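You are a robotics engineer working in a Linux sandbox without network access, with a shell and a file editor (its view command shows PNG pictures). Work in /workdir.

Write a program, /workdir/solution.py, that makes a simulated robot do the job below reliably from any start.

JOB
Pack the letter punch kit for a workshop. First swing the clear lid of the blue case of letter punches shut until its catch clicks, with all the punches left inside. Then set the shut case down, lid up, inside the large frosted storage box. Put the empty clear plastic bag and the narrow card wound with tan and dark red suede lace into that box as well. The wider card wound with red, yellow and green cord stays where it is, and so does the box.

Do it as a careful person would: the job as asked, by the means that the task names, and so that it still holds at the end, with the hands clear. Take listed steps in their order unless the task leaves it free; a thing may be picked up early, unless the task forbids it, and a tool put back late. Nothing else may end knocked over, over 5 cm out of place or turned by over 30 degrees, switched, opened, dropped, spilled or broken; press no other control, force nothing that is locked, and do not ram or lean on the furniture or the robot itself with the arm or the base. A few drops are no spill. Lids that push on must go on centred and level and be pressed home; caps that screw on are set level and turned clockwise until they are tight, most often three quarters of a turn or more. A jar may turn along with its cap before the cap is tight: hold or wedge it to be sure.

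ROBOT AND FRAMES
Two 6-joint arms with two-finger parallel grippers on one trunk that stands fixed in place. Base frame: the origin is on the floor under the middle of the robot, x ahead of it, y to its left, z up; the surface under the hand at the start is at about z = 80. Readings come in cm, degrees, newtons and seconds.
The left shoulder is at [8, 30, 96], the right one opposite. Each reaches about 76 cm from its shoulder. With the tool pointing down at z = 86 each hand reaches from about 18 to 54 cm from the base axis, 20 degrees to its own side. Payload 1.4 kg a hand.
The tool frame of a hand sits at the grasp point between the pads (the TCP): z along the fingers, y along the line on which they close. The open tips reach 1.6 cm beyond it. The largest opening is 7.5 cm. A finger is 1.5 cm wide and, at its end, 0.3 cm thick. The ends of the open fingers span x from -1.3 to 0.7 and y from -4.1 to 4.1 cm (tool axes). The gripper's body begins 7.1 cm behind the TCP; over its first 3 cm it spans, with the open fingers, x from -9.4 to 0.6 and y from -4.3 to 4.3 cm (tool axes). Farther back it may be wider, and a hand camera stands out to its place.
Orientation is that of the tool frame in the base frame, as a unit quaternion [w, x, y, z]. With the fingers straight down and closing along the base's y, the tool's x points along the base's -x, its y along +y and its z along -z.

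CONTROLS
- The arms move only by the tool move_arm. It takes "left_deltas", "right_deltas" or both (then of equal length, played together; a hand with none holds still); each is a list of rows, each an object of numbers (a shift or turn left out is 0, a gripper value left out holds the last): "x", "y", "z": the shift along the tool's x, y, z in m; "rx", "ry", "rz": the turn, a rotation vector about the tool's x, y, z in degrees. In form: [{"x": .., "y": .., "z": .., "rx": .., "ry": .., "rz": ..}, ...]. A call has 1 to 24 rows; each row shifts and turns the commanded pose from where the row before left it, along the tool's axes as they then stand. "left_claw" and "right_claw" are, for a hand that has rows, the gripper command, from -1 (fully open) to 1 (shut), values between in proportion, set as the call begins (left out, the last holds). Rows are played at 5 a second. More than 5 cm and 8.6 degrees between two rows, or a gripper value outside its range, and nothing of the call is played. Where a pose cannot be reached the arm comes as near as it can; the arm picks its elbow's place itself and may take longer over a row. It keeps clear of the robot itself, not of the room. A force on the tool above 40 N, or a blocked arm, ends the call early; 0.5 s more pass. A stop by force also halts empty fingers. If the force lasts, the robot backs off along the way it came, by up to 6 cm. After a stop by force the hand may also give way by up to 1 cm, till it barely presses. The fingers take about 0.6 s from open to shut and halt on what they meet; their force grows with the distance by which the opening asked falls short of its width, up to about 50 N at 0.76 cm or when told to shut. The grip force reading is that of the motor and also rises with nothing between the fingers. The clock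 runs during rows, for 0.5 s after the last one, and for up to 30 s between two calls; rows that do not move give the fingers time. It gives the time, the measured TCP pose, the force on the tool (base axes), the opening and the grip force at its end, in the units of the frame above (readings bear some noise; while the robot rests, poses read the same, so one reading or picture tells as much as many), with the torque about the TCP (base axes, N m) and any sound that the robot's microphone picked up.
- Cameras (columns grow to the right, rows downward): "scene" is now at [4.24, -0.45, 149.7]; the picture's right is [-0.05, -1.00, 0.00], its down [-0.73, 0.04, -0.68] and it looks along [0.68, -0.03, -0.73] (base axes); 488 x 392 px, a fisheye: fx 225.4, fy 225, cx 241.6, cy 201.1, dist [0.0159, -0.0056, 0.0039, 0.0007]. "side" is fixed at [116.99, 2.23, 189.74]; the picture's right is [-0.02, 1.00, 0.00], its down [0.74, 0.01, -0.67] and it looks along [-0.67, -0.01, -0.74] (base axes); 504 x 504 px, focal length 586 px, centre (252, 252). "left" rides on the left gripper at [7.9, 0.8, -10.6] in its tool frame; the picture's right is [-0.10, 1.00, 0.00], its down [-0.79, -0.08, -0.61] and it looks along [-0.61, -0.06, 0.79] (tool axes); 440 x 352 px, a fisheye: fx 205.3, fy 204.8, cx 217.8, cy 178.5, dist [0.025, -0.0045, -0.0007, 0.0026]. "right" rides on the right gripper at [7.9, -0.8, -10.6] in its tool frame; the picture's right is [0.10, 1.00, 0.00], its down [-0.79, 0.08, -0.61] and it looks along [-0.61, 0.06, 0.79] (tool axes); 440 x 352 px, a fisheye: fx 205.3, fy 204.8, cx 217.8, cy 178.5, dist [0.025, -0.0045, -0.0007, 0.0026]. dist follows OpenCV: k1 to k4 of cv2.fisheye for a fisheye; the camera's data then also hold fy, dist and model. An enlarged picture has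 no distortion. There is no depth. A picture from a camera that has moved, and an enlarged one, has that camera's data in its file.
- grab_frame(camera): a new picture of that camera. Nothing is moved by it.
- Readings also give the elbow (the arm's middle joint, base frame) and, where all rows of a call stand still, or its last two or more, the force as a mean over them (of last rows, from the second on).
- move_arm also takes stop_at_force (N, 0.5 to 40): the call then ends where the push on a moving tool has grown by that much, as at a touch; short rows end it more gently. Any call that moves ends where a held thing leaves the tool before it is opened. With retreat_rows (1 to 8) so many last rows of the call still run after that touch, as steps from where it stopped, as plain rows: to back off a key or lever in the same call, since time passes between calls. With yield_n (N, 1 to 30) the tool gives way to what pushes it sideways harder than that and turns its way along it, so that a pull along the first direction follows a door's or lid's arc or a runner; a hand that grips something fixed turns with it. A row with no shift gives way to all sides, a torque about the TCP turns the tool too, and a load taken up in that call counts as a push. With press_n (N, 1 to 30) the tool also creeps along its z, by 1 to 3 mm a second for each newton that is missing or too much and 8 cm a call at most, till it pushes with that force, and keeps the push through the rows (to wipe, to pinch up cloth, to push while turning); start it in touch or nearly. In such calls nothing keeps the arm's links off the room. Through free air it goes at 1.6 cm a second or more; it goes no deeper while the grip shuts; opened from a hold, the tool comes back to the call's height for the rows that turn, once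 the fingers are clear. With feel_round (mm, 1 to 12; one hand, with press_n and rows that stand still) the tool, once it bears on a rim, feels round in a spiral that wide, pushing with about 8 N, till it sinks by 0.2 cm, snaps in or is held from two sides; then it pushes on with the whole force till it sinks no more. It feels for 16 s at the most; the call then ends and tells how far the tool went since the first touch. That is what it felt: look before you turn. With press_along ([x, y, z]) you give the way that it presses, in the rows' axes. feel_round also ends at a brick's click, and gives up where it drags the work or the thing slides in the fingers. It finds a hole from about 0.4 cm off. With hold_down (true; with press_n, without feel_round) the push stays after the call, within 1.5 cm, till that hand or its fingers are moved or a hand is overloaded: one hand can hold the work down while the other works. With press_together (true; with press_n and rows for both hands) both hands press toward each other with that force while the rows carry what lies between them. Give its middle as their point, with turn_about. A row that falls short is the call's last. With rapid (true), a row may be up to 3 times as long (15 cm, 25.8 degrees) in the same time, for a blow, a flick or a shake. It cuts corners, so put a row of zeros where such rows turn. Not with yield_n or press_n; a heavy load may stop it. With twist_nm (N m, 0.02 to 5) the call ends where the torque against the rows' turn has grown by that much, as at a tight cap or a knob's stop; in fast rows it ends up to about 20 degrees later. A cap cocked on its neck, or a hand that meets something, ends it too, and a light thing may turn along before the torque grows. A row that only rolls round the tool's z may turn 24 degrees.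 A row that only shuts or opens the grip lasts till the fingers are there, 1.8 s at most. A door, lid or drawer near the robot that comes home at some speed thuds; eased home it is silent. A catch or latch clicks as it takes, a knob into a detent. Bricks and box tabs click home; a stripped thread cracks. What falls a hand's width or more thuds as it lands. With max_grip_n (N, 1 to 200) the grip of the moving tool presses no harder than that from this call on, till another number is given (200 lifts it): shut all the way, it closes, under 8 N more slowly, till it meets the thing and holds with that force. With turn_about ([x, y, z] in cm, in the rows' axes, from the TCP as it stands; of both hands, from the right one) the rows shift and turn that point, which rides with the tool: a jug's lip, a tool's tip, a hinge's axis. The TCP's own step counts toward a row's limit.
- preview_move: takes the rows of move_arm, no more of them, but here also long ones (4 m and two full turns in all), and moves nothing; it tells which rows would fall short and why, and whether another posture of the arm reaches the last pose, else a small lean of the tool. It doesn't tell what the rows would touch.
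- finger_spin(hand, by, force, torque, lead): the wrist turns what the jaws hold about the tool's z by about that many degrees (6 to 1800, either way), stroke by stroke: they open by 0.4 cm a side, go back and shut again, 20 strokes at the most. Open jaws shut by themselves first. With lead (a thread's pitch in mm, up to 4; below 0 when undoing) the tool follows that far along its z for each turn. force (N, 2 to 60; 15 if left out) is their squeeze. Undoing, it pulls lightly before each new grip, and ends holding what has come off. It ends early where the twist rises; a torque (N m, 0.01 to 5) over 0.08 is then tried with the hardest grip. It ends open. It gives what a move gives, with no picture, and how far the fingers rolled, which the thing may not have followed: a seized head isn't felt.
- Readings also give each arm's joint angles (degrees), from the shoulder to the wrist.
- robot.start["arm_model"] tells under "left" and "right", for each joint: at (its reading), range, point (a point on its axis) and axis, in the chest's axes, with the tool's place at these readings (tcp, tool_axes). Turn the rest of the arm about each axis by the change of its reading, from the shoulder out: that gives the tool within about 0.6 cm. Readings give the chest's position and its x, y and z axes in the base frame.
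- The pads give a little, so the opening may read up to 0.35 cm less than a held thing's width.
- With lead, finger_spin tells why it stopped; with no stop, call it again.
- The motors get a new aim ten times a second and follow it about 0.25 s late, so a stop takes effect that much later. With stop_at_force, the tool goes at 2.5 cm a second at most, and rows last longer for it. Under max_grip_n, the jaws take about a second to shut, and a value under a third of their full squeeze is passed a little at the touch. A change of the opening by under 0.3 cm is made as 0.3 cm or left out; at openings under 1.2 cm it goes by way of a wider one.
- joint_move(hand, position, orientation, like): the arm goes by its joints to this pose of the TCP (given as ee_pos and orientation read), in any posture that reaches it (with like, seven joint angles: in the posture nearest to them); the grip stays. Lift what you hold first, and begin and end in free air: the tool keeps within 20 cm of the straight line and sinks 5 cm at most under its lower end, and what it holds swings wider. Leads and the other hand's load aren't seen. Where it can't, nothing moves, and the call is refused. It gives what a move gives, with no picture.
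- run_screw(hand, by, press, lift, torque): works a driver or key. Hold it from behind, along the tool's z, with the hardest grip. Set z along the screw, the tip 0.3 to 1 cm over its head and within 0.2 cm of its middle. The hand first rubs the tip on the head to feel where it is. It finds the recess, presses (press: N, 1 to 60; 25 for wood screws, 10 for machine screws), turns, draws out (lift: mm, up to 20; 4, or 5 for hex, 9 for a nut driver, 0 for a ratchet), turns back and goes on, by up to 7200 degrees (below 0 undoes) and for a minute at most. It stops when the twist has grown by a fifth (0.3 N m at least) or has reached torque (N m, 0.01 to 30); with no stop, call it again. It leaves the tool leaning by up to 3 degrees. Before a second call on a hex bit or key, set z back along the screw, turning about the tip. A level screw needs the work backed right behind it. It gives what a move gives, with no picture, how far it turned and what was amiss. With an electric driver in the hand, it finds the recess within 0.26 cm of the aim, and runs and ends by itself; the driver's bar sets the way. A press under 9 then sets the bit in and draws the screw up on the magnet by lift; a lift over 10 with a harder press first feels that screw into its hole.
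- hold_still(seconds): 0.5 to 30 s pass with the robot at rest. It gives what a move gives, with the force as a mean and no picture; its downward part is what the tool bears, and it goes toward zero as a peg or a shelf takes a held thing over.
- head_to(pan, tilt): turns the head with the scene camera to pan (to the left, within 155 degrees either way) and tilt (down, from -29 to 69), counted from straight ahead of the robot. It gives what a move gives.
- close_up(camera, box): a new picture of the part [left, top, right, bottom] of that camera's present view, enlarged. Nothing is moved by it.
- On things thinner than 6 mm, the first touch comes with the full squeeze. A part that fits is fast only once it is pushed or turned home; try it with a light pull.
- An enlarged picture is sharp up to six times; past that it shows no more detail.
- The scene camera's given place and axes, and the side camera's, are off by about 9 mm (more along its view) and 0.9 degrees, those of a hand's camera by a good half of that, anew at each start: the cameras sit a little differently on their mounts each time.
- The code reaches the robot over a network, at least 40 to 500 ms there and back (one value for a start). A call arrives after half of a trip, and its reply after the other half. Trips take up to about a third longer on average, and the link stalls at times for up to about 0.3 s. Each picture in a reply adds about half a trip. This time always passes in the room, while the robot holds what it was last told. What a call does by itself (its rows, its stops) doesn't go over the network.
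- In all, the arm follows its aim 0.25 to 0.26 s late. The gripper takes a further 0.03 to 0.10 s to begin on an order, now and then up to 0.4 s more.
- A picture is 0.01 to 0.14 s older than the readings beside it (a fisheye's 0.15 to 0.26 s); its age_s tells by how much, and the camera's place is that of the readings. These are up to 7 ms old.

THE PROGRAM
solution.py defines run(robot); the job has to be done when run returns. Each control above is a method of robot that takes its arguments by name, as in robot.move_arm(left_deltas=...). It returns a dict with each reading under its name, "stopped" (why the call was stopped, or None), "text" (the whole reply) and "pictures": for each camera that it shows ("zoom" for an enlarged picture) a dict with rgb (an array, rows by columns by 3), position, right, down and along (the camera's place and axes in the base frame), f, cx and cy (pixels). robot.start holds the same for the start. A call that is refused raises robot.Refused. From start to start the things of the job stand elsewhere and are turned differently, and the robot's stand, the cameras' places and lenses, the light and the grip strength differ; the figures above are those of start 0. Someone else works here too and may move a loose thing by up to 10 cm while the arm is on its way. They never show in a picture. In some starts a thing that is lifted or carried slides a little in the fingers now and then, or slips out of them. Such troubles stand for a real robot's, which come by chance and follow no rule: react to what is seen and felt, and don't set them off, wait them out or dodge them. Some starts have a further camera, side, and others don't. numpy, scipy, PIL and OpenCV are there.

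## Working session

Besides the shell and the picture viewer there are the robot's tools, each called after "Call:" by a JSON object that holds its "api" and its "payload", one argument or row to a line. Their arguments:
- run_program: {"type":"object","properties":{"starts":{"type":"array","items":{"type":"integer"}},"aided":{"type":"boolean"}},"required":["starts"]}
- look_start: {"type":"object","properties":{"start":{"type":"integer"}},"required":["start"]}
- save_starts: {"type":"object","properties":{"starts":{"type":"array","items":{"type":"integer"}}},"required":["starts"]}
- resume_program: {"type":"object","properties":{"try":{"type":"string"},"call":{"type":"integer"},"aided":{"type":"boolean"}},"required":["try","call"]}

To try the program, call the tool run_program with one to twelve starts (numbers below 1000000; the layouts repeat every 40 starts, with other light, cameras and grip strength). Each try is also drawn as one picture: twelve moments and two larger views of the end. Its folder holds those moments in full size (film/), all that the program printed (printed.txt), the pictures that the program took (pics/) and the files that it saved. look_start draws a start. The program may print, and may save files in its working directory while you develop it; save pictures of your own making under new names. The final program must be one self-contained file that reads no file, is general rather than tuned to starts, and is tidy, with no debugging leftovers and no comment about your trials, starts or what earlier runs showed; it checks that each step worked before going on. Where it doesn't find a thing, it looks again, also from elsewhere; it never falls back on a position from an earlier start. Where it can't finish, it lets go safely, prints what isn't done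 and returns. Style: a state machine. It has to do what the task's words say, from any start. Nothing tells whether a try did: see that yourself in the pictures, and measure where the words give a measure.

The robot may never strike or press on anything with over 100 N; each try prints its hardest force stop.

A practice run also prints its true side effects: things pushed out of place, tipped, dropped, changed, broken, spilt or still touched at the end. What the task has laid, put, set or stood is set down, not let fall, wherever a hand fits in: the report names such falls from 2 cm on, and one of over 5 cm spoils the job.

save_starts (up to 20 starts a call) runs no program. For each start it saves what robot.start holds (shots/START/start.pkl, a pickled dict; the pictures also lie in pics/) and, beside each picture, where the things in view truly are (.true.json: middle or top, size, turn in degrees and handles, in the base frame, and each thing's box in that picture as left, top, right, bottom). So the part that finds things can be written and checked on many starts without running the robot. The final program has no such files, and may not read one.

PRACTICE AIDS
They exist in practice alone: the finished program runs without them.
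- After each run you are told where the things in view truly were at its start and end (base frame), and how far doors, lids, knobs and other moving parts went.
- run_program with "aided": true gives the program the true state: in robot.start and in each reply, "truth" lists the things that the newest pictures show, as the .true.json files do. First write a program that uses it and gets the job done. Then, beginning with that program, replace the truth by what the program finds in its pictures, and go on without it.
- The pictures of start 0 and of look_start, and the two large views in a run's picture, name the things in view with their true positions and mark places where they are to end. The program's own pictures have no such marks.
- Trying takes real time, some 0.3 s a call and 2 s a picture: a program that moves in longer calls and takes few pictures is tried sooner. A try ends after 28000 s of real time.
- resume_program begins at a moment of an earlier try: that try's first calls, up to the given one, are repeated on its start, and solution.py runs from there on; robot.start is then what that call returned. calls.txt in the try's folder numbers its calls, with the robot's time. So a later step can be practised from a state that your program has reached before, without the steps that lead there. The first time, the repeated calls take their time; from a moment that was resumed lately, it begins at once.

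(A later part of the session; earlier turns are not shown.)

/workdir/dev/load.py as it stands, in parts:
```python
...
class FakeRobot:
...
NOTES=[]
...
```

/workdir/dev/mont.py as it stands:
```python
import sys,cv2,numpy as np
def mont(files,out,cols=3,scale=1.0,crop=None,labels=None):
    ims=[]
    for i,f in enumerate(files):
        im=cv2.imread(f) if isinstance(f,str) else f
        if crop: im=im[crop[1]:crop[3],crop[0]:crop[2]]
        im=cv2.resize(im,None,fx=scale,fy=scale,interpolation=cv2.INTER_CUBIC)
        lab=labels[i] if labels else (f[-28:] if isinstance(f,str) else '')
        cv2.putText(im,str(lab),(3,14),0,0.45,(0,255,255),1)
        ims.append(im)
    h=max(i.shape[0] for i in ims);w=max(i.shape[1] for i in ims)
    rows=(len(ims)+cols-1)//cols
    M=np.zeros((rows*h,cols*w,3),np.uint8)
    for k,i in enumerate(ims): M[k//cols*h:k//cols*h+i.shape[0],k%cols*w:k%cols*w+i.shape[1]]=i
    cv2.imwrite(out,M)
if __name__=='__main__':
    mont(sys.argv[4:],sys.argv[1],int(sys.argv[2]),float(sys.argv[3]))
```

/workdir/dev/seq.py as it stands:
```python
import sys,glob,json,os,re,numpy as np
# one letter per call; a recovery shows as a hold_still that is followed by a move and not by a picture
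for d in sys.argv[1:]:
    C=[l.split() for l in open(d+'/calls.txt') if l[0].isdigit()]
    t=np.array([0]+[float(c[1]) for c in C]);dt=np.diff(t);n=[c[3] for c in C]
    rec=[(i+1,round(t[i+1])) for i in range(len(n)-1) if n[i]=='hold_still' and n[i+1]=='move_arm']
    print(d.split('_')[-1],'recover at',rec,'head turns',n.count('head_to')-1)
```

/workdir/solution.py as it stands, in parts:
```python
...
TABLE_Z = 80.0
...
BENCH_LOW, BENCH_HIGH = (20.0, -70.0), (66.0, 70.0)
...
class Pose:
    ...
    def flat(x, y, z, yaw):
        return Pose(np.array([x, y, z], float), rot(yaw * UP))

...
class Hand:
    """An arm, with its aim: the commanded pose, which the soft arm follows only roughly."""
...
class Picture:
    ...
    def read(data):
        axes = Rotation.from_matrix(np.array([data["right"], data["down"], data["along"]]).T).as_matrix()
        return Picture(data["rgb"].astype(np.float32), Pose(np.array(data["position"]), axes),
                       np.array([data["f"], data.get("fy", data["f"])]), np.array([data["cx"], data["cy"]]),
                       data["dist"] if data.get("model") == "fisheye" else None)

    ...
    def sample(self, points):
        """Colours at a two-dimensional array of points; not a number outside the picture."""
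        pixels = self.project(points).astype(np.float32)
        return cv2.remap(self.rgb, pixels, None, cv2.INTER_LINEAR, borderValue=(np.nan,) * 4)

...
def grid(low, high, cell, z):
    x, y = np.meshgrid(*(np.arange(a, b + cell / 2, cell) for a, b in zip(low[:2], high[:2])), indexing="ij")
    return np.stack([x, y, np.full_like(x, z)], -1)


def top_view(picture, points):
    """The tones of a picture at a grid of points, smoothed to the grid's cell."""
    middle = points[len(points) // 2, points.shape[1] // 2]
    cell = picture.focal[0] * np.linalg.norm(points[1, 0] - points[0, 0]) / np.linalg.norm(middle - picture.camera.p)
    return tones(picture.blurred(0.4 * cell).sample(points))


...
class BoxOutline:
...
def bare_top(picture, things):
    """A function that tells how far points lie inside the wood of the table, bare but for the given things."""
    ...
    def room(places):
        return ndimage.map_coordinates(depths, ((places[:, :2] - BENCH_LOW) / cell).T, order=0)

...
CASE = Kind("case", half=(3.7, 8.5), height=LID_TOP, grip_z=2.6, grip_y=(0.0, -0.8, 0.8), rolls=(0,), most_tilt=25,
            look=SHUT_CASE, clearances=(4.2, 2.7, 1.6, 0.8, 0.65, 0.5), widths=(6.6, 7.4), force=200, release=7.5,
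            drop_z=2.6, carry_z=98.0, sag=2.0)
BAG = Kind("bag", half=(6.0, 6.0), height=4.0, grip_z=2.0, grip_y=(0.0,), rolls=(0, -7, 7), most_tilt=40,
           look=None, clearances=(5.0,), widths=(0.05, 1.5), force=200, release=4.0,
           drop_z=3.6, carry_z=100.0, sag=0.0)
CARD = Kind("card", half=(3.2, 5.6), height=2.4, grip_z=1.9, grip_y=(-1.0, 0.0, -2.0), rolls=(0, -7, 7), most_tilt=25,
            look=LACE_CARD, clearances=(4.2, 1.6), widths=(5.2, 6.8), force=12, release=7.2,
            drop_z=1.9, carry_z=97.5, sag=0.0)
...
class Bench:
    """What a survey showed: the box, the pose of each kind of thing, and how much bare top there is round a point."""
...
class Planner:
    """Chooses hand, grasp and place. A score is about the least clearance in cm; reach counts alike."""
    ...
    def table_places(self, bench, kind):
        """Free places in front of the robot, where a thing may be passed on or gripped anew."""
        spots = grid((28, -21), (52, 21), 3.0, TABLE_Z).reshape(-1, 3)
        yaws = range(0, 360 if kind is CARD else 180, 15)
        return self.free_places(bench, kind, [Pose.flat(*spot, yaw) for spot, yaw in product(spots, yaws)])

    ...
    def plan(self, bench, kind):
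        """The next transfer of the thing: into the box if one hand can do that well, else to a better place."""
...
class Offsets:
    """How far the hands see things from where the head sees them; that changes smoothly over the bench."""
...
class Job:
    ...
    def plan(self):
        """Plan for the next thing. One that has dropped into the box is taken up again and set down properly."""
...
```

View /workdir/runs/046_start279/film.png

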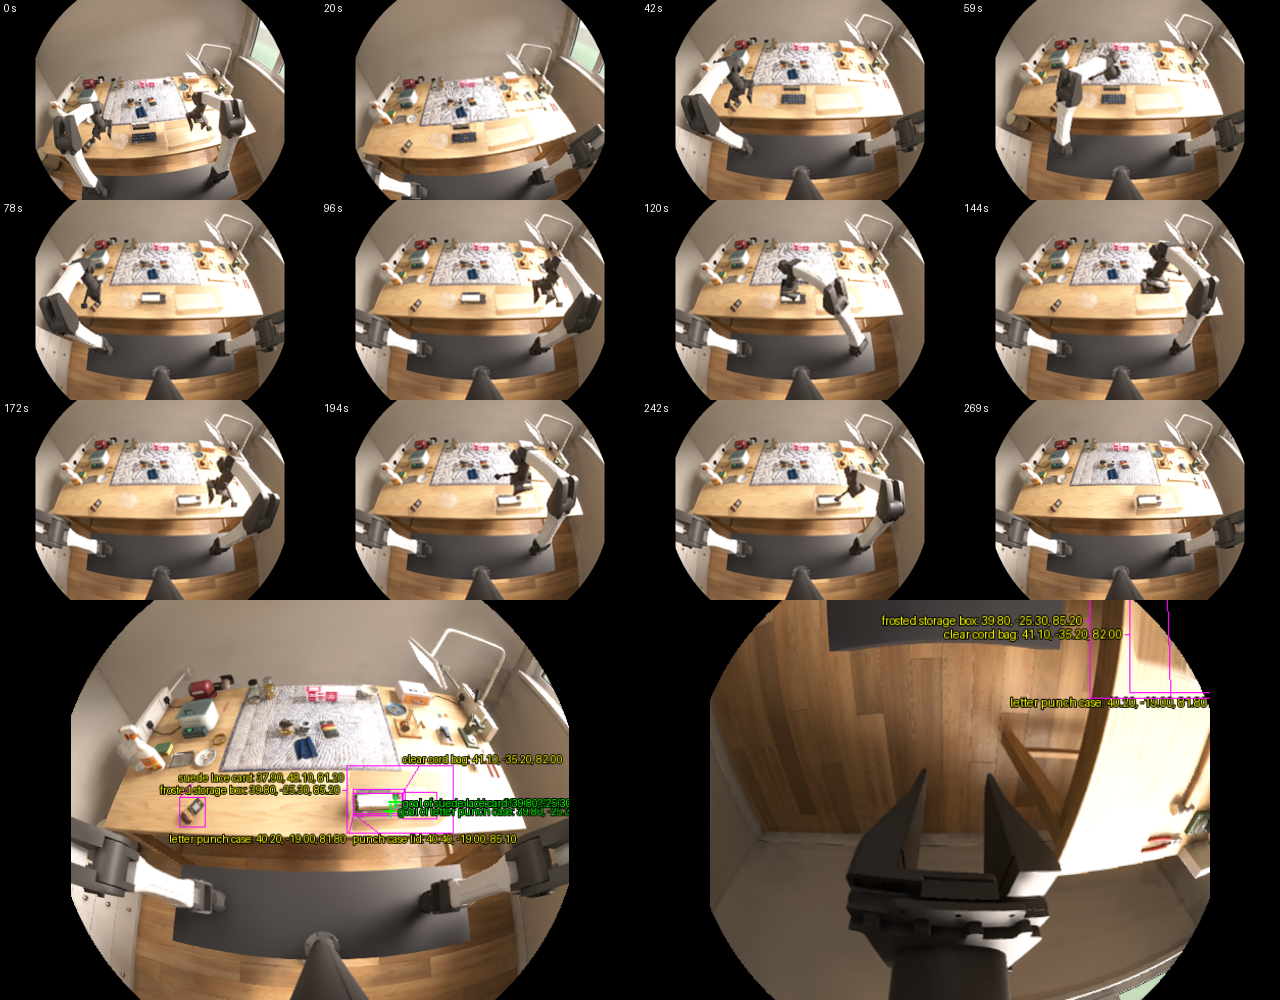

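```bash
cd /workdir
python3 dev/seq.py runs/046_*; tail -30 runs/046_start279/calls.txt; ls runs/046_start279/pics | tail -20; cat dev/src/e_plan.py
```

```text
start277 recover at [] head turns 0
start278 recover at [] head turns 0
start279 recover at [] head turns 0
start280 recover at [] head turns 0
start281 recover at [] head turns 0
start282 recover at [] head turns 0
start283 recover at [] head turns 0
start284 recover at [(234, 452)] head turns 0
start285 recover at [(287, 570)] head turns 0
start286 recover at [] head turns 0
start287 recover at [] head turns 0
start288 recover at [] head turns 0
110 209.5 s move_arm
111 211.2 s move_arm
112 212.6 s move_arm
113 214.1 s move_arm
114 215.5 s move_arm
115 216.9 s move_arm
116 218.4 s move_arm
117 219.8 s move_arm
118 221.3 s move_arm
119 224.7 s move_arm
120 228.0 s move_arm
121 229.0 s move_arm
122 232.3 s move_arm
123 235.5 s move_arm
124 235.6 s close_up
125 241.9 s move_arm
126 243.4 s move_arm
127 244.9 s move_arm
128 246.1 s move_arm
129 247.6 s move_arm
130 249.7 s move_arm
131 251.9 s move_arm
132 253.6 s move_arm
133 257.0 s move_arm
134 260.5 s move_arm
135 260.6 s grab_frame
136 260.8 s close_up
137 264.4 s close_up
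138 266.3 s close_up
139 268.9 s hold_still
121_zoom.json
121_zoom.png
122_zoom.json
122_zoom.png
123_scene.json
123_scene.png
129_right.json
129_right.png
134_right.json
134_right.png
152_zoom.json
152_zoom.png
165_scene.json
165_scene.png
166_zoom.json
166_zoom.png
167_zoom.json
167_zoom.png
168_zoom.json
168_zoom.png


# ---------------------------------------------------------------- planning

# The box: its origin lies under its middle and y runs along its length. Half sizes are (across, along).
BOX_RIM_Z = 10.5
BOX_FLOOR_Z = 0.3
BOX_INNER_FLOOR = np.array([7.6, 15.2])
BOX_INNER_RIM = np.array([8.2, 15.9])
BOX_OUTER_RIM = np.array([8.65, 16.4])

HAND_CAMERA = np.array([8.7, 0.0, -11.8])

# The way of the shut fingertips from behind the open lid to above its front, as (x, z) in the case's frame.
LID_WAY = ((12.0, 4.6), (5.5, 8.6), (2.0, 8.6), (-1.2, 7.3))


@dataclass(frozen=True)
class Kind:
    """How a thing is handled. Its origin lies under its middle and y runs along its length."""
    name: str
    half: tuple        # half width and half length
    height: float
    grip_z: float      # height of the grasp point over its underside
    grip_y: tuple      # grasp places along its length, the best first
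    rolls: tuple       # sideways leans that the grasp may have
    most_tilt: float   # forward lean beyond which the hand's camera sees it badly
    look: Look         # what a hand's camera seeks; the clear bag has no pattern
    clearances: tuple  # heights of the fingertips over its top at which the aim is corrected
    widths: tuple      # openings that show it to be in the fingers
    force: float
    release: float     # opening that lets it go
    drop_z: float      # height of the grasp point over the support when it is let go
    carry_z: float     # height of the grasp point in transit
    sag: float         # how far its weight pulls the hand down

    def grasps(self):
        """Tool poses in the thing's frame, each with a cost."""
        return [(Pose(np.array([0.0, y, self.grip_z]), rot([0, roll, 0]) @ tool_axes(yaw, tilt)),
                 0.1 * abs(y - self.grip_y[0]) + 0.006 * abs(tilt - 15) + 0.03 * max(tilt - self.most_tilt, 0)
                 + 0.08 * abs(roll))
                for y in self.grip_y for yaw in (90, -90) for tilt in range(-5, 45, 5) for roll in self.rolls]


CASE = Kind("case", half=(3.7, 8.5), height=LID_TOP, grip_z=2.6, grip_y=(0.0, -0.8, 0.8), rolls=(0,), most_tilt=25,
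            look=SHUT_CASE, clearances=(4.2, 2.7, 1.6, 0.8, 0.65, 0.5), widths=(6.6, 7.4), force=200, release=7.5,
            drop_z=2.6, carry_z=98.0, sag=2.0)
BAG = Kind("bag", half=(6.0, 6.0), height=4.0, grip_z=2.0, grip_y=(0.0,), rolls=(0, -7, 7), most_tilt=40,
           look=None, clearances=(5.0,), widths=(0.05, 1.5), force=200, release=4.0,
           drop_z=3.6, carry_z=100.0, sag=0.0)
CARD = Kind("card", half=(3.2, 5.6), height=2.4, grip_z=1.9, grip_y=(-1.0, 0.0, -2.0), rolls=(0, -7, 7), most_tilt=25,
            look=LACE_CARD, clearances=(4.2, 1.6), widths=(5.2, 6.8), force=12, release=7.2,
            drop_z=1.9, carry_z=97.5, sag=0.0)
KINDS = (CASE, BAG, CARD)


def hand_outline(opening):
    """Points on the outside of the fingers, body and camera, in the tool frame."""
    inner = opening / 2
    one_side = polyline([(0.8, inner + 0.3, 1.6), (0.5, inner + 2.7, -5.3), (0.5, inner + 2.7, -6.4),
                         (-9.9, inner + 2.5, -6.4), (-9.9, inner + 2.5, -5.2), (-5.5, inner + 2.0, -3.8),
                         (-0.4, inner + 0.3, 1.6)], 1.6)
    one_side = np.vstack([one_side, [(-9.4, 4.3, -10.0), (0.6, 4.3, -10.0)]])
    camera = HAND_CAMERA + np.vstack([np.eye(3), -np.eye(3)]) * [1.8, 2.2, 1.8]
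    return np.vstack([one_side, one_side * [1, -1, 1], camera, polyline([(-1, 0, -11.4), (7, 0, -11.2)], 2.0),
                      polyline([(-9.4, 0, -7), (-9.4, 0, -13), (-7.3, 0, -20)], 3.0)])


@dataclass
class Bench:
    """What a survey showed: the box, the pose of each kind of thing, and how much bare top there is round a point."""
    box: Pose = None
    things: dict = field(default_factory=dict)
    lid_down: bool = False
    room: object = None
    faint_bag: tuple = (0.55, None)  # score and pose of the best patch that is too faint to be trusted at once

    def in_box(self, pose):
        return outside(self.box.inverse()(pose.p), BOX_INNER_FLOOR) < 0

    def clearance(self, points, inside, without):
        """Least distance of each set of points from the box and from the case."""
        local = self.box.inverse()(points)
        if inside:
            share = np.clip(local[..., 2:] / BOX_RIM_Z, 0, 1)
            wall = -outside(local, BOX_INNER_FLOOR + share * (BOX_INNER_RIM - BOX_INNER_FLOOR))
        else:
            wall = outside(local, BOX_OUTER_RIM)
        gap = np.maximum(wall, local[..., 2] - BOX_RIM_Z)
        if without is not CASE:
            local = self.things[CASE].inverse()(points)
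            gap = np.minimum(gap, np.maximum(outside(local, CASE.half), local[..., 2] - CASE.height))
        return gap.min(-1)


@dataclass
class Transfer:
    """One pick and place. Source and target are in the survey's terms, the rest in those of the arm's readings."""
    kind: Kind
    hand: Hand
    grasp: Pose         # the tool's pose in the thing's frame
    source: Pose
    target: Pose
    into_box: bool
    seen: Pose = None   # the thing as the hand's camera shows it
    shift: Pose = None  # from the survey's terms to the arm's, near the target
    attempts: int = 0
    putting_back: bool = False

    def turn_back(self):
        self.target, self.shift, self.into_box, self.putting_back = self.seen, None, False, True

    def release_pose(self):
        """Where the tool is when it lets go."""
        target = self.target if self.shift is None else self.shift @ self.target
        return (target @ self.grasp).moved((self.kind.drop_z - self.kind.grip_z) * UP)


class Planner:
    """Chooses hand, grasp and place. A score is about the least clearance in cm; reach counts alike."""

    BEST = 2.0
    GOOD = 0.6
    FAIR = 0.2
    USABLE = -0.2

    def __init__(self, hands, offsets):
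        self.hands, self.offsets = hands, offsets
        self.failed = []      # transfers whose way of grasping did not work
        self.relayed = set()  # things that have been moved to a better place on the table

    def strokes(self, tips):
        """Ways to lead the fingertips through points and press at the last: each a score, a cost, a hand and poses."""
        for hand in self.hands:
            bearing = azimuth(tips[0] - hand.arm.base)
            for roll, lean in product((0, -45, 45, -90, 90), range(15, 60, 5)):
                R = hand.arm.leaned(Pose(tips[0], tool_axes(bearing + roll)), lean).R
                way = [Pose(tip - R @ FINGERTIP, R) for tip in tips]
                places = np.array([pose.p for pose in way] + [way[-1].p - 4 * UP])
                room = hand.arm.margin(places, np.array([R] * len(places))).min()
                camera = (R @ HAND_CAMERA)[2] - 6.0
                yield min(room / 6, camera, 1.5), 0.02 * lean + 0.004 * (abs(roll) + abs(bearing)), hand, way

    def lid_sweep(self, case, lid_down):
        """The hand and the poses that swing the lid down (or only lead to pressing it, if it is down)."""
        tips = case([(x, 3.0, z) for x, z in LID_WAY[-1 if lid_down else 0:]])
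        return max(self.strokes(tips), key=lambda stroke: stroke[0] - stroke[1])[2:]

    def drag(self, bench, kind):
        """The hand and the two poses that draw a thing by its top to where it can be gripped, or None."""
        source, options = bench.things[kind], []
        nearby = [source.moved(length * heading(yaw)) for length in (5, 8) for yaw in range(0, 360, 15)]
        for place, cramped in zip(*self.free_places(bench, kind, nearby)):
            pick = max(self.scores(bench, kind, hand, [place], True, False).max() for hand in self.hands)
            for score, cost, hand, way in self.strokes(np.array([source.p, place.p]) + kind.height * UP):
                gap = bench.clearance(np.array([pose(hand_outline(0.0)) for pose in way]), False, kind).min()
                if min(score, gap, pick) > self.USABLE:
                    options.append((min(score, gap, pick) - cost - cramped, hand, way))
        return max(options, key=lambda option: option[0])[1:] if options else None

    @staticmethod
    def box_view(hand, box, release):
        """A pose turned like the one in which the hand lets go, from which its camera sees the box from end to end."""
        forward = box.R[:, 1] * np.sign(box.R[:, 1] @ np.cross(release.R[:, 1], UP))
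        across = np.cross(forward, UP)
        shifts = grid((0, -9), (18, 9), 3.0, 0.0).reshape(-1, 3)[:, :2]
        options = []
        for tilt in range(0, 45, 5):
            R = tool_axes(azimuth(forward), tilt)
            for z in (TRAVEL_Z + 1, TRAVEL_Z + 4, TRAVEL_Z + 7):
                camera = R @ HAND_CAMERA + (z - TABLE_Z) * UP
                behind = BOX_INNER_FLOOR[1] + camera[2] * np.tan(np.radians(tilt - 3)) + camera @ forward
                places = box.p - behind * forward + (z - TABLE_Z) * UP + shifts @ [forward, across]
                scores = (np.minimum(hand.arm.margin(places, np.array([R] * len(places))), 5.0)
                          - np.abs(shifts) @ [0.1, 0.04] - 0.02 * abs(tilt - 12) - 0.02 * z)
                options.append((scores.max(), Pose(places[scores.argmax()], R)))
        return max(options, key=lambda option: option[0])[1]

    @staticmethod
    def reach(hand, kind, p, R, straight):
        arm = hand.arm
        low = np.minimum(arm.margin(p, R), arm.margin(p + straight * UP, R))
        top = p * [1, 1, 0] + (kind.carry_z + kind.sag) * UP
        out = (p - arm.base) * [1, 1, 0]
        axis = np.cross(out / np.linalg.norm(out, axis=-1, keepdims=True), UP)
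        high = np.max([arm.margin(top, rot(lean * axis) @ R) for lean in (0, 12, 24)], axis=0)
        return np.minimum(low, high + 3) / 6

    def scores(self, bench, kind, hand, places, picking, inside, grasps=None):
        """Score of each grasp (columns) with the thing at each of the places (rows)."""
        grasps, costs = zip(*(grasps or kind.grasps()))
        lift = 0.0 if picking else kind.drop_z - kind.grip_z
        p = np.vstack([place([grasp.p for grasp in grasps]) for place in places]) + lift * UP
        R = np.vstack([place.R @ np.array([grasp.R for grasp in grasps]) for place in places])
        straight = kind.height - kind.grip_z + 3.0 if picking else 3.0 + kind.sag
        shifts = np.repeat([self.offsets.at(place) * [1, 1, 0] for place in places], len(grasps), axis=0)
        score = np.minimum(self.reach(hand, kind, p + shifts, R, straight), self.BEST)
        some = score > -0.25
        points = hand_outline(7.5 if picking else kind.release) @ R[some].transpose(0, 2, 1) + p[some, None]
        score[some] = np.minimum(score[some], bench.clearance(points, inside, kind))
        return score.reshape(len(places), -1) - costs

    def box_places(self, bench, kind):
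        """Places in the box, each with the highest score it may get.

        The case goes to one end; the rest goes beside it or, as a last resort, on its lid.
        """
        box = bench.box
        if kind is CASE:
            along = BOX_INNER_FLOOR[1] - CASE.half[1] - 0.2
            return [(box @ Pose.flat(0, end * along, BOX_FLOOR_Z, yaw + skew), 0.8 if skew else self.BEST)
                    for end in (1, -1) for yaw in (0, 180) for skew in (0, -6, 6)]
        case = bench.things[CASE]
        middle = box.inverse()(case.p)[1]
        end = -np.sign(middle) or 1.0
        near, far = end * middle + CASE.half[1], BOX_INNER_FLOOR[1] + 0.2
        places = [(case @ Pose.flat(0, 0, CASE.height, yaw), 0.25) for yaw in (0, 180)]
        if far - near > (8.0 if kind is BAG else 2 * CARD.half[1]):
            shifts, skew = ((0.0, -1.0), 15) if kind is BAG else ((0.0,), 5)
            places += [(box @ Pose.flat(0, end * ((near + far) / 2 + shift), BOX_FLOOR_Z, yaw + turn),
                        1.0 if shift or turn else self.BEST)
                       for shift in shifts for yaw in (0, 180) for turn in (0, -skew, skew)]
        return places

    def box_scores(self, bench, kind, hand):
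        places, ceilings = zip(*self.box_places(bench, kind))
        return places, np.minimum(self.scores(bench, kind, hand, places, False, True), np.array(ceilings)[:, None])

    def room_left(self, bench, case_place):
        """How well the card could be put in after the case has gone to this place."""
        later = Bench(bench.box, {CASE: case_place})
        return max(self.box_scores(later, CARD, hand)[1].max() for hand in self.hands)

    @staticmethod
    def free_places(bench, kind, candidates):
        """Those of the places on the table where there is room for the thing, and a cost for cramped ones."""
        outline = polyline(np.array([(1, 1), (1, -1), (-1, -1), (-1, 1), (1, 1), (-1, -1)]) * kind.half, 2.0)
        outline = np.c_[outline, np.zeros(len(outline))]
        obstacles = [(bench.box.inverse(), BOX_OUTER_RIM + 2.5)] + [
            (pose.inverse(), np.add(other.half, 1.5)) for other, pose in bench.things.items() if other is not kind]
        places, costs = [], []
        for place in candidates:
            points = place(outline)
            room = bench.room(points).min()
            if room > 2.0 and all(outside(frame(points), half).min() > 0 for frame, half in obstacles):
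                places.append(place)
                costs.append(0.2 * max(5.0 - room, 0.0))
        return places, np.array(costs)

    def table_places(self, bench, kind):
        """Free places in front of the robot, where a thing may be passed on or gripped anew."""
        spots = grid((28, -21), (52, 21), 3.0, TABLE_Z).reshape(-1, 3)
        yaws = range(0, 360 if kind is CARD else 180, 15)
        return self.free_places(bench, kind, [Pose.flat(*spot, yaw) for spot, yaw in product(spots, yaws)])

    def distrust(self, kind, hand):
        """A cost for each grasp, which grows once grasps like it have failed twice."""
        failed = [transfer.grasp.R for transfer in self.failed if transfer.kind is kind and transfer.hand is hand]
        return np.array([0.4 * max(sum(np.linalg.norm(rotvec(grasp.R @ R.T)) < 12 for R in failed) - 1, 0)
                         for grasp, _ in kind.grasps()])

    def plan(self, bench, kind):
        """The next transfer of the thing: into the box if one hand can do that well, else to a better place."""
        source = bench.things[kind]
        sources = [source.moved(0, yaw * UP) for yaw in (range(0, 180, 15) if kind is BAG else (0,))]
        picks, puts, options = {}, {}, []
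        for hand in self.hands:
            picks[hand] = self.scores(bench, kind, hand, sources, True, bench.in_box(source))
            picks[hand] -= self.distrust(kind, hand)
            places, put = self.box_scores(bench, kind, hand)
            if kind is CASE:
                put = np.minimum(put, [[self.room_left(bench, place) + 0.3] for place in places])
            puts[hand] = put.max(0)
            options.append(self.best(kind, hand, sources, picks[hand], places, put, True))
        direct = max(score for score, _ in options)
        enough = self.FAIR if kind in self.relayed else self.GOOD
        places, cramped = self.table_places(bench, kind) if direct < enough and not bench.in_box(source) else ([], 0)
        if places:
            onward = np.max([np.minimum(self.scores(bench, kind, hand, places, True, False) - 0.6, puts[hand]).max(1)
                             for hand in self.hands], axis=0)
            remote = 0.02 * np.array([max(np.linalg.norm((place.p - hand.arm.base)[:2]) for hand in self.hands) - 40
                                      for place in places]).clip(0)
            for hand in self.hands:
                put = np.minimum(self.scores(bench, kind, hand, places, False, False), onward[:, None] - 0.15)
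                put -= (remote + cramped)[:, None]
                options.append(self.best(kind, hand, sources, picks[hand], places, put, False))
            options = options[:2] + [option for option in options[2:] if option[0] > direct + 0.15]
        score, transfer = max(options, key=lambda option: option[0])
        note("plan", kind.name, direct, score)
        return transfer if score > self.USABLE else None

    @staticmethod
    def best(kind, hand, sources, pick, places, put, into_box):
        first, second = pick.max(0), put.max(0)
        both = np.minimum(first, second)
        choice = np.argmax(both + 0.1 * (first + second))
        return both[choice], Transfer(kind, hand, kind.grasps()[choice][0], sources[pick[:, choice].argmax()],
                                      places[put[:, choice].argmax()], into_box)

    def regripped(self, bench, transfer, grasp):
        """The grasp to go by, given the one that is seen: as much of its turn as the hand can follow."""
        options = [(Pose(grasp.p, transfer.grasp.toward(grasp, share).R), 0.0) for share in (1.0, 0.7, 0.4, 0.0)]
        scores, = self.scores(bench, transfer.kind, transfer.hand, [transfer.target], False, transfer.into_box,
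                              options)
        return options[np.minimum(scores, 0.5).argmax()][0]
```

```bash
cd /workdir/dev; cat load.py; grep -n "def bare_top" -A45 ../solution.py; cat t_room.py; cat ../runs/046_start279/pics/165_scene.json
```

```text
import pickle,glob,json,os,time
_D=os.path.dirname(os.path.abspath(__file__))
for _f in sorted(glob.glob(_D+'/src/*.py')): exec(compile(open(_f).read(),_f,'exec'))
def truths(s):
    T={}
    for f in glob.glob(f'{_D}/../shots/{s%40}/pics/*.true.json'):
        for t in json.load(open(f))['things']:
            if t['name']!='letter punch' and 'top' not in t: T[t['name']]=t
    return T
def bench_from(T):
    c=T['letter punch case'];b=T['frosted storage box'];k=T['suede lace card'];g=T['clear cord bag']
    case=Pose.flat(*c['centre'][:2],c['foot_top_z'][0],c['yaw']+90); case=case@Pose.flat(0.2,0,0,0)
    return Bench(Pose.flat(*b['centre'][:2],80,wrap(b['yaw']+90,180)),{CASE:case,BAG:Pose.flat(*g['centre'][:2],80,0),CARD:Pose.flat(*k['centre'][:2],k['foot_top_z'][0],k['yaw'])},T['punch case lid']['now'])
class FakeRobot:
    def __init__(s,n): s.start=pickle.load(open(f'{_D}/../shots/{n}/start.pkl','rb'))
def P(f):
    d=pickle.load(open(f,'rb')); p=Picture.read(d['pic']); p.d=d; p.name=f.split('runs/')[-1][:-4]
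    p.T={t['name']:t for t in d['truth'] or [] if t['name']!='letter punch' and 'top' not in t}
    if d['cam'] in('left','right'):
        r=d['read'];w,x,y,z=r[d['cam']+'_orientation'];p.tool=Pose(np.array(r[d['cam']+'_ee_pos']),Rotation.from_quat([x,y,z,w]).as_matrix())
    return p
def G(pat): return sorted(glob.glob(_D+'/../runs/'+pat))
def draw(p,pts,col=(0,255,0),im=None,s=1):
    if im is None: im=cv2.resize(np.clip(p.rgb,0,255).astype(np.uint8)[:,:,::-1],None,fx=s,fy=s,interpolation=cv2.INTER_CUBIC)
    for u in p.project(np.reshape(pts,(-1,3))):
        if np.isfinite(u).all(): cv2.circle(im,tuple(int(v) for v in ((u+.5)*s-.5)*16),8,col,-1,cv2.LINE_AA,4)
    return im
from mont import mont
def calib(d):
    out={}
    for f in glob.glob(d+'/p00[68]_*cal.pkl'):
        p=P(f);p.camera=p.tool.inverse()@p.camera
        out[p.d['cam']]=fit_edges(p,Pose(np.zeros(3)),FINGER_EDGES,warmth,(0.9,0.5,0.25,0.15),(0.4,0.4,0.4,0.6,0.6,0.6))[0]
    return out
def fixcam(p,C):
    p.camera=p.tool@C[p.d['cam']].inverse()@p.tool.inverse()@p.camera
def mounts(d):
    out={}
    for side,n in (('left',0),('right',0)):
        p=P(sorted(glob.glob(f'{d}/p*_{side}*.pkl'))[1]);m=p.tool.inverse()@p.camera;p.camera=m
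        C,a=max((fit_edges(p,Pose(np.array(x)),FINGER_EDGES,warmth,(0.9,0.5,0.25,0.15),(0.4,0.4,0.4,0.6,0.6,0.6)) for x in [(0.,0,0),*product((-.6,.6),repeat=3)]),key=lambda f:f[1])
        out[side]=C.inverse()@m;out[side+'C']=(C,a)
    return out
MNT={}
def H(f):
    d=os.path.dirname(f)
    if d not in MNT: MNT[d]=mounts(d)
    p=P(f);p.camera=p.tool@MNT[d][p.d['cam']];return p
def tcase(T):
    c=T['letter punch case'];return Pose.flat(*c['centre'][:2],c['centre'][2]-1.4,c['yaw']+90)@Pose.flat(0.2,0,0,0)
NOTES=[]
def note(*a): NOTES.append(a)
def wrap(a,p=360.): return (a+p/2)%p-p/2
676:def bare_top(picture, things):
677-    """A function that tells how far points lie inside the wood of the table, bare but for the given things."""
678-    cell = 0.5
679-    points = grid(BENCH_LOW, BENCH_HIGH, cell, TABLE_Z)
680-    image = top_view(picture, points)
681-    wood = np.nanmedian(image[(np.abs(points[..., :2] - (42, 10)) < (9, 30)).all(-1)], axis=0)
682-    bare, shaded = ((np.abs(image - wood) < leeway).all(-1) for leeway in ((0.25, 0.11, 0.12), (0.5, 0.2, 0.2)))
683-    rays = picture.camera.p - points
684-    for kind, pose in things.items():
685-        bare |= shaded & (outside(pose.inverse()(points), kind.half) < kind.height)
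686-        for height in (0.0, kind.height):
687-            bare |= outside(pose.inverse()(points + height * rays / rays[..., 2:]), kind.half) < 1.5
688-    depths = cell * ndimage.distance_transform_edt(ndimage.binary_closing(bare, iterations=2))
689-
690-    def room(places):
691-        return ndimage.map_coordinates(depths, ((places[:, :2] - BENCH_LOW) / cell).T, order=0)
692-
693-    return room
694-
695-
696-# ---------------------------------------------------------------- planning
697-
698-# The box: its origin lies under its middle and y runs along its length. Half sizes are (across, along).
699-BOX_RIM_Z = 10.5
700-BOX_FLOOR_Z = 0.3
701-BOX_INNER_FLOOR = np.array([7.6, 15.2])
702-BOX_INNER_RIM = np.array([8.2, 15.9])
703-BOX_OUTER_RIM = np.array([8.65, 16.4])
704-
705-HAND_CAMERA = np.array([8.7, 0.0, -11.8])
706-
707-# The way of the shut fingertips from behind the open lid to above its front, as (x, z) in the case's frame.
708-LID_WAY = ((12.0, 4.6), (5.5, 8.6), (2.0, 8.6), (-1.2, 7.3))
709-
710-
711-@dataclass(frozen=True)
712-class Kind:
713-    """How a thing is handled. Its origin lies under its middle and y runs along its length."""
714-    name: str
715-    half: tuple        # half width and half length
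716-    height: float
717-    grip_z: float      # height of the grasp point over its underside
718-    grip_y: tuple      # grasp places along its length, the best first
719-    rolls: tuple       # sideways leans that the grasp may have
720-    most_tilt: float   # forward lean beyond which the hand's camera sees it badly
721-    look: Look         # what a hand's camera seeks; the clear bag has no pattern
# front edge of the room map against the table's edge, over logged first surveys with the lid shut
from load import *
import re
for d in G('029_start*')+G('038_start*'):
    L=open(d+'/log.txt').read().split('== SURVEY')
    if len(L)<3: continue
    n=int(re.search(r'\[(\d+)\] pic scene',L[2]).group(1))
    v=P(f'{d}/p{n:03d}_scene.pkl')
    g=lambda name:[float(x) for x in re.findall(r'<([-\d.]+) ([-\d.]+) ([-\d.]+) y([-\d.]+)',re.search('> '+name+' .*',L[2]).group(0))[-1]]
    try: things={CASE:Pose.flat(*g('case')),CARD:Pose.flat(*g('card')),BAG:Pose.flat(*g('bag'))}
    except Exception as e: print(d,e);continue
    B=Bench(Pose.flat(*g('box')),things,True,bare_top(v,things))
    s=things[CASE];near=[s.moved(l*heading(y)) for l in (5,8) for y in range(0,360,15)]
    xs=np.arange(20,66,.5);r=B.room(np.c_[xs,np.full_like(xs,s.p[1]),np.full_like(xs,80)])
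    print(d[-8:],'free',len(Planner.free_places(B,CASE,near)[0]),'wood from/to (rel. case)',(xs[r>0].min()-s.p[0]).round(1),(xs[r>0].max()-s.p[0]).round(1))
{"position": [2.71, 0.01, 147.86], "right": [0.0006, -1.0, 0.0], "down": [-0.8653, -0.0005, -0.5012], "along": [0.5012, 0.0003, -0.8653], "f": 225.4, "cx": 241.6, "cy": 201.1, "fy": 225.0, "dist": [0.0159, -0.0056, 0.0039, 0.0007], "model": "fisheye", "age_s": 0.212}
```

View /workdir/runs/046_start279/pics/165_scene.png

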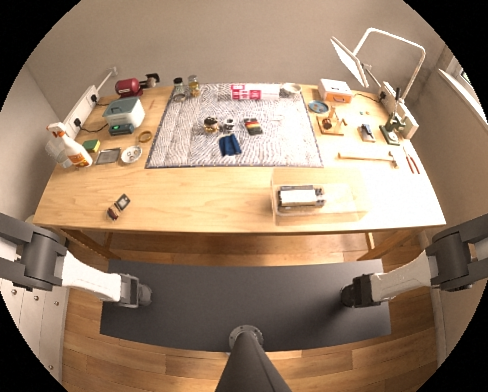

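```bash
cd /workdir/dev; grep -n "def top_view" -B2 -A14 ../solution.py; grep -n "def features\|def grid" -A14 ../solution.py | head -60; cat > t_279.py <<'E'
from load import *
def PJ(f):
    d=json.load(open(f[:-4]+'.json'));d['rgb']=cv2.imread(f)[:,:,::-1].copy();return Picture.read(d)
v=PJ('../runs/046_start279/pics/165_scene.png')
things={CASE:Pose.flat(40.4,-19,80.3,3),CARD:Pose.flat(37.9,48.1,80,-123),BAG:Pose.flat(41,-35,80.3,0)}
B=Bench(Pose.flat(39.8,-25.3,80,2),things,True,bare_top(v,things))
pts=grid(BENCH_LOW,BENCH_HIGH,0.5,TABLE_Z);print(pts.shape)
r=B.room(pts.reshape(-1,3)).reshape(pts.shape[:2])
im=top_view(v,pts);rgb=np.nan_to_num(v.sample(pts))
wood=np.nanmedian(im[(np.abs(pts[..., :2] - (42, 10)) < (9, 30)).all(-1)], axis=0);print(wood)
o=[rgb[::-1,::-1,::-1].astype(np.uint8),cv2.cvtColor(np.clip(r*30+(r>0)*40,0,255).astype(np.uint8)[::-1,::-1],8)]
for c,l in enumerate((0.25,0.11,0.12)): o.append(cv2.cvtColor(np.clip(128+64*np.nan_to_num(im-wood)[::-1,::-1,c]/l,0,255).astype(np.uint8),8))
mont([np.ascontiguousarray(x) for x in o],'../view/a.png',2,2.3,labels=['rgb','room','c0','c1','c2'])
for y in range(-20,50,5):
    i,j=int((40-20)*2),int((y+70)*2);print(y,rgb[i,j].round(),(im[i,j]-wood).round(2),r[i,j].round(1))
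class L: readings=FakeRobot(39).start
hands=[Hand(L,'left'),Hand(L,'right')]
pl=Planner(hands,Offsets())
print(len(pl.table_places(B,CARD)[0]),pl.plan(B,CARD) is None,NOTES[-1])
E
python3 t_279.py
```

```text
458-
459-
460:def top_view(picture, points):
461-    """The tones of a picture at a grid of points, smoothed to the grid's cell."""
462-    middle = points[len(points) // 2, points.shape[1] // 2]
463-    cell = picture.focal[0] * np.linalg.norm(points[1, 0] - points[0, 0]) / np.linalg.norm(middle - picture.camera.p)
464-    return tones(picture.blurred(0.4 * cell).sample(points))
465-
466-
467-def peaks(scores, spacing, count):
468-    """The best cells of a stack of score maps, each the best of its neighbourhood, with their layers."""
469-    best, layers = np.max(scores, 0), np.argmax(scores, 0)
470-    cells = np.argwhere(best == ndimage.maximum_filter(best, spacing))
471-    cells = cells[np.argsort(-best[tuple(cells.T)])[:count]]
472-    return [(tuple(cell), layers[tuple(cell)]) for cell in cells]
473-
474-
455:def grid(low, high, cell, z):
456-    x, y = np.meshgrid(*(np.arange(a, b + cell / 2, cell) for a, b in zip(low[:2], high[:2])), indexing="ij")
457-    return np.stack([x, y, np.full_like(x, z)], -1)
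458-
459-
460-def top_view(picture, points):
461-    """The tones of a picture at a grid of points, smoothed to the grid's cell."""
462-    middle = points[len(points) // 2, points.shape[1] // 2]
463-    cell = picture.focal[0] * np.linalg.norm(points[1, 0] - points[0, 0]) / np.linalg.norm(middle - picture.camera.p)
464-    return tones(picture.blurred(0.4 * cell).sample(points))
465-
466-
467-def peaks(scores, spacing, count):
468-    """The best cells of a stack of score maps, each the best of its neighbourhood, with their layers."""
469-    best, layers = np.max(scores, 0), np.argmax(scores, 0)
(93, 281, 3)
[5.414511   0.44151354 0.2930193 ]
-20 [151. 116.  85.] [-0.51  0.06  0.17] 7.8
-15 [101.  71.  44.] [-0.74  0.1   0.21] 6.0
-10 [161. 116.  79.] [-0.46  0.13  0.26] 1.0
-5 [236. 180. 129.] [-0.13  0.1   0.21] 0.0
0 [254. 205. 146.] [-0.03  0.06  0.1 ] 0.7
5 [255. 231. 171.] [ 0.05 -0.07 -0.1 ] 5.4
10 [255. 231. 171.] [ 0.04 -0.07 -0.1 ] 3.0
15 [252. 225. 165.] [ 0.03 -0.06 -0.09] 1.0
20 [255. 223. 165.] [ 0.03 -0.04 -0.05] 2.9
25 [254. 220. 157.] [ 0.01 -0.01 -0.03] 7.6
30 [255. 216. 154.] [-0.    0.02  0.01] 6.7
35 [255. 214. 154.] [-0.01  0.02  0.04] 2.1
40 [255. 204. 144.] [-0.04  0.08  0.12] 0.5
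45 [170. 149. 129.] [-0.32 -0.19 -0.05] 4.2
16 True ('plan', 'card', np.float64(-0.3333333333333333), np.float64(-0.3333333333333333))
```

View /workdir/view/a.png

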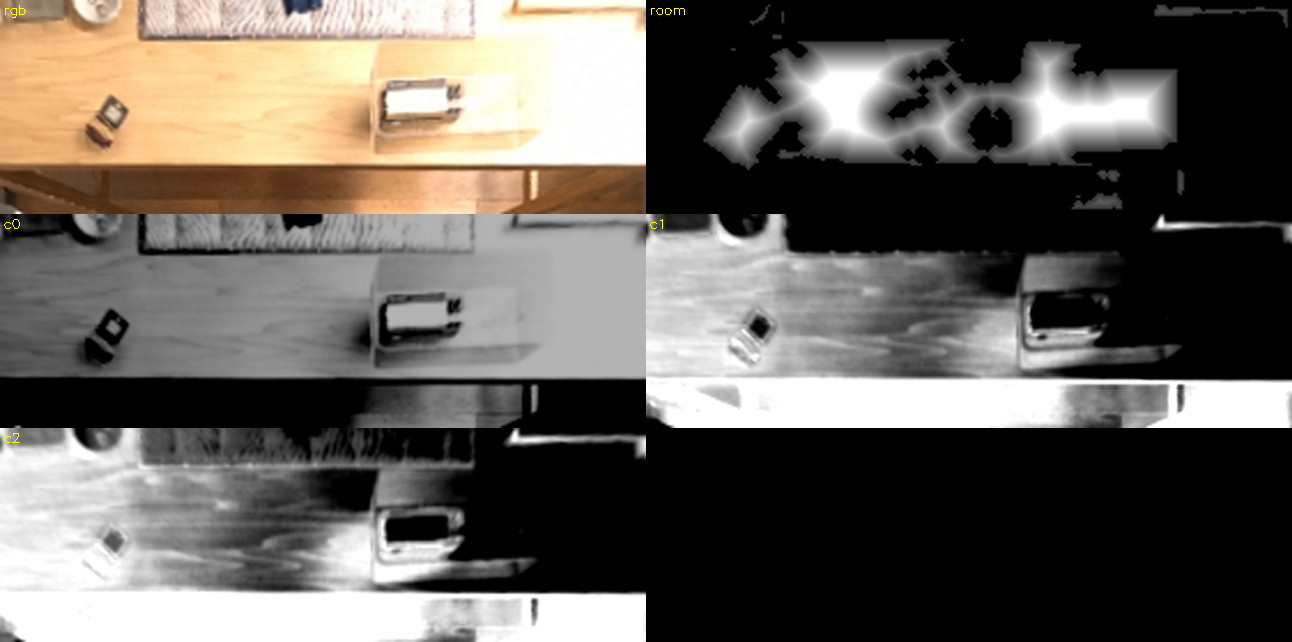

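```bash
cd /workdir/dev; grep -n "def tones" -A10 ../solution.py; grep -n "def warmth" -A6 ../solution.py; grep -n "tones(\|top_view(\|warmth\|\.room\b" ../solution.py; sed -n 590,675p ../solution.py; ls -d ../runs/*/pics | wc -l
```

```text
449:def tones(rgb):
450-    """Brightness and two measures of hue; a colour cast only adds a constant to each."""
451-    r, g, b = np.moveaxis(np.log(np.asarray(rgb, np.float32) + 20), -1, 0)
452-    return np.stack([(r + g + b) / 3, r - b, 2 * (r - g)], -1)
453-
454-
455-def grid(low, high, cell, z):
456-    x, y = np.meshgrid(*(np.arange(a, b + cell / 2, cell) for a, b in zip(low[:2], high[:2])), indexing="ij")
457-    return np.stack([x, y, np.full_like(x, z)], -1)
458-
459-
573:def warmth(rgb):
574-    return np.log(np.maximum(2 * rgb[..., 0] - rgb[..., 2], 1) + 8)
575-
576-
577-def whiteness(rgb):
578-    return np.sqrt(rgb @ np.float32([0.2, 0.2, 0.6]))
579-
449:def tones(rgb):
460:def top_view(picture, points):
464:    return tones(picture.blurred(0.4 * cell).sample(points))
486:        self.points, self.tones = points[used], tones(colours[used])
495:        image = top_view(picture, points)
526:            seen = tones(smooth.sample(moved(change)(self.points)[None]))[0]
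573:def warmth(rgb):
599:        self.picture = replace(picture, rgb=tones(picture.rgb)).blurred(max(blur, 0.6))
647:    image = top_view(picture, points)
670:    paler = (top_view(before, points) - top_view(after, points))[..., 1]
680:    image = top_view(picture, points)
937:            room = bench.room(points).min()
1057:        fits = [fit_edges(replace(picture, camera=self.mount), Pose(np.array(start)), FINGER_EDGES, warmth,
1142:        bench.room = bench.room or bare_top(view, bench.things)
    """The frosted box in a picture: its rim and its bottom edge are faint pale lines with a small step across."""

    RIM = np.array([8.78, 16.5, 10.35])
    BOTTOM = np.array([8.1, 15.7, 0.15])

    def __init__(self, picture, near, width):
        self.width = width
        self.stretch = min(int(np.ceil(5 / width ** 2)), 20)
        blur = 0.25 * width * picture.focal[0] / np.linalg.norm(near - picture.camera.p)
        self.picture = replace(picture, rgb=tones(picture.rgb)).blurred(max(blur, 0.6))
        rows = []
        for loop in (self.BOTTOM, self.RIM):
            for across, along, stretches in ((0, 1, 3), (1, 0, 2)):
                for side in (1, -1):
                    for share in np.linspace(-1, 1, stretches * self.stretch):
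                        place = np.ones(3)
                        place[across], place[along] = side, share * (1 - 2 / self.BOTTOM[along])
                        rows.append((loop * place, side * np.eye(3)[across]))
        self.lines = np.array(rows).transpose(1, 0, 2)

    def scores(self, places, R):
        offsets, outward = self.lines @ R.T
        points = places[:, None] + offsets
        inner, middle, outer = (self.picture.sample(points + k * self.width * outward) for k in (-1, 0, 1))
        step, ridge = inner - outer, (inner + outer) / 2 - middle
        faint = np.exp(-(step[..., 0] / 0.4) ** 2 - (step[..., 1] / 0.25) ** 2)

        def by_stretch(evidence):
            return np.nan_to_num(np.tanh(evidence) * faint).reshape(len(places), -1, self.stretch).mean(-1)

        return (by_stretch(ridge @ PALENESS / 0.03) + 0.5 * np.abs(by_stretch(step @ PALENESS / 0.06))
                + 0.25 * np.abs(by_stretch(step[..., 0] / 0.1))).mean(-1)

    def search(self, low, high, floor, turns, spacing, count):
        points = grid(low, high, self.width, floor)
        scores = [self.scores(points.reshape(-1, 3), R).reshape(points.shape[:2]) for R in turns]
        return [Pose(points[cell], turns[turn]) for cell, turn in peaks(scores, spacing, count)]

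    def refine(self, pose, tilts):
        """The score and the pose that fits best; the distance, and the slope if tilts, are left free."""
        ray = pose.p + 3 * UP - self.picture.camera.p

        def moved(change):
            turn = np.r_[change[4:] if tilts else (0, 0), change[3]]
            return pose.moved(np.r_[change[:2], 0] + 1.5 * change[2] * ray / ray[2], 4 * turn)

        def misfit(change):
            return 0.005 * (change[2:] ** 2).sum() - self.scores(moved(change).p[None], moved(change).R)[0]

        fit = climb(misfit, 6 if tilts else 4, 0.6)
        return -float(fit.fun), moved(fit.x)


def find_bag(picture, low, high, floor, allowed=None):
    """The score and place of the patch that is paler, but not much brighter or darker, than all around it."""
    cell, reach = 0.5, 20
    points = grid(np.subtract(low[:2], reach * cell), np.add(high[:2], reach * cell), cell, floor + 1.5)
    image = top_view(picture, points)
    core = ndimage.median_filter(np.nan_to_num(image, nan=9.0), (9, 9, 1))
    ring = [np.round(18.5 * heading(yaw)[:2]).astype(int) for yaw in range(0, 360, 15)]
    around = np.array([np.roll(image, -offset, (0, 1)) for offset in ring])
    darker, paler, _ = np.moveaxis(around - core, -1, 0)
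    votes = np.nan_to_num(np.tanh(paler / 0.08) * np.exp(-(darker / 0.25) ** 2 - (paler / 0.5) ** 4))
    scores = ndimage.gaussian_filter(votes.mean(0), 1.5)
    if allowed is not None:
        scores *= allowed(points)
    (cell, _), = peaks([scores[reach:-reach, reach:-reach]], 5, 1)
    cell = tuple(np.add(cell, reach))
    contrast = np.nan_to_num(np.nanmedian(paler[(..., *cell)]))
    alike = (np.abs(image - core[cell])[..., :2] < (0.25, max(0.5 * contrast, 0.02))).all(-1)
    place = points[cell]
    for _ in range(4):
        patch = alike & (np.linalg.norm(points - place, axis=-1) < 7.5)
        place = points[patch].mean(0) if patch.any() else place
    return float(scores[cell]), Pose.flat(*place[:2], floor, 0.0)


def find_new_film(before, after, box):
    """How much paler a patch of the box's floor has become between two pictures, and its place."""
    points = box(grid(-BOX_INNER_FLOOR, BOX_INNER_FLOOR, 0.5, 2.0))
    paler = (top_view(before, points) - top_view(after, points))[..., 1]
    scores = ndimage.median_filter(np.nan_to_num(paler - np.median(np.nan_to_num(paler))), 9)[4:-4, 4:-4]
    place = points[4:-4, 4:-4][scores >= scores.max() - 0.5 * abs(scores.max())].mean(0)
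    return float(scores.max()), Pose.flat(*place[:2], TABLE_Z + BOX_FLOOR_Z, 0.0)


294
```

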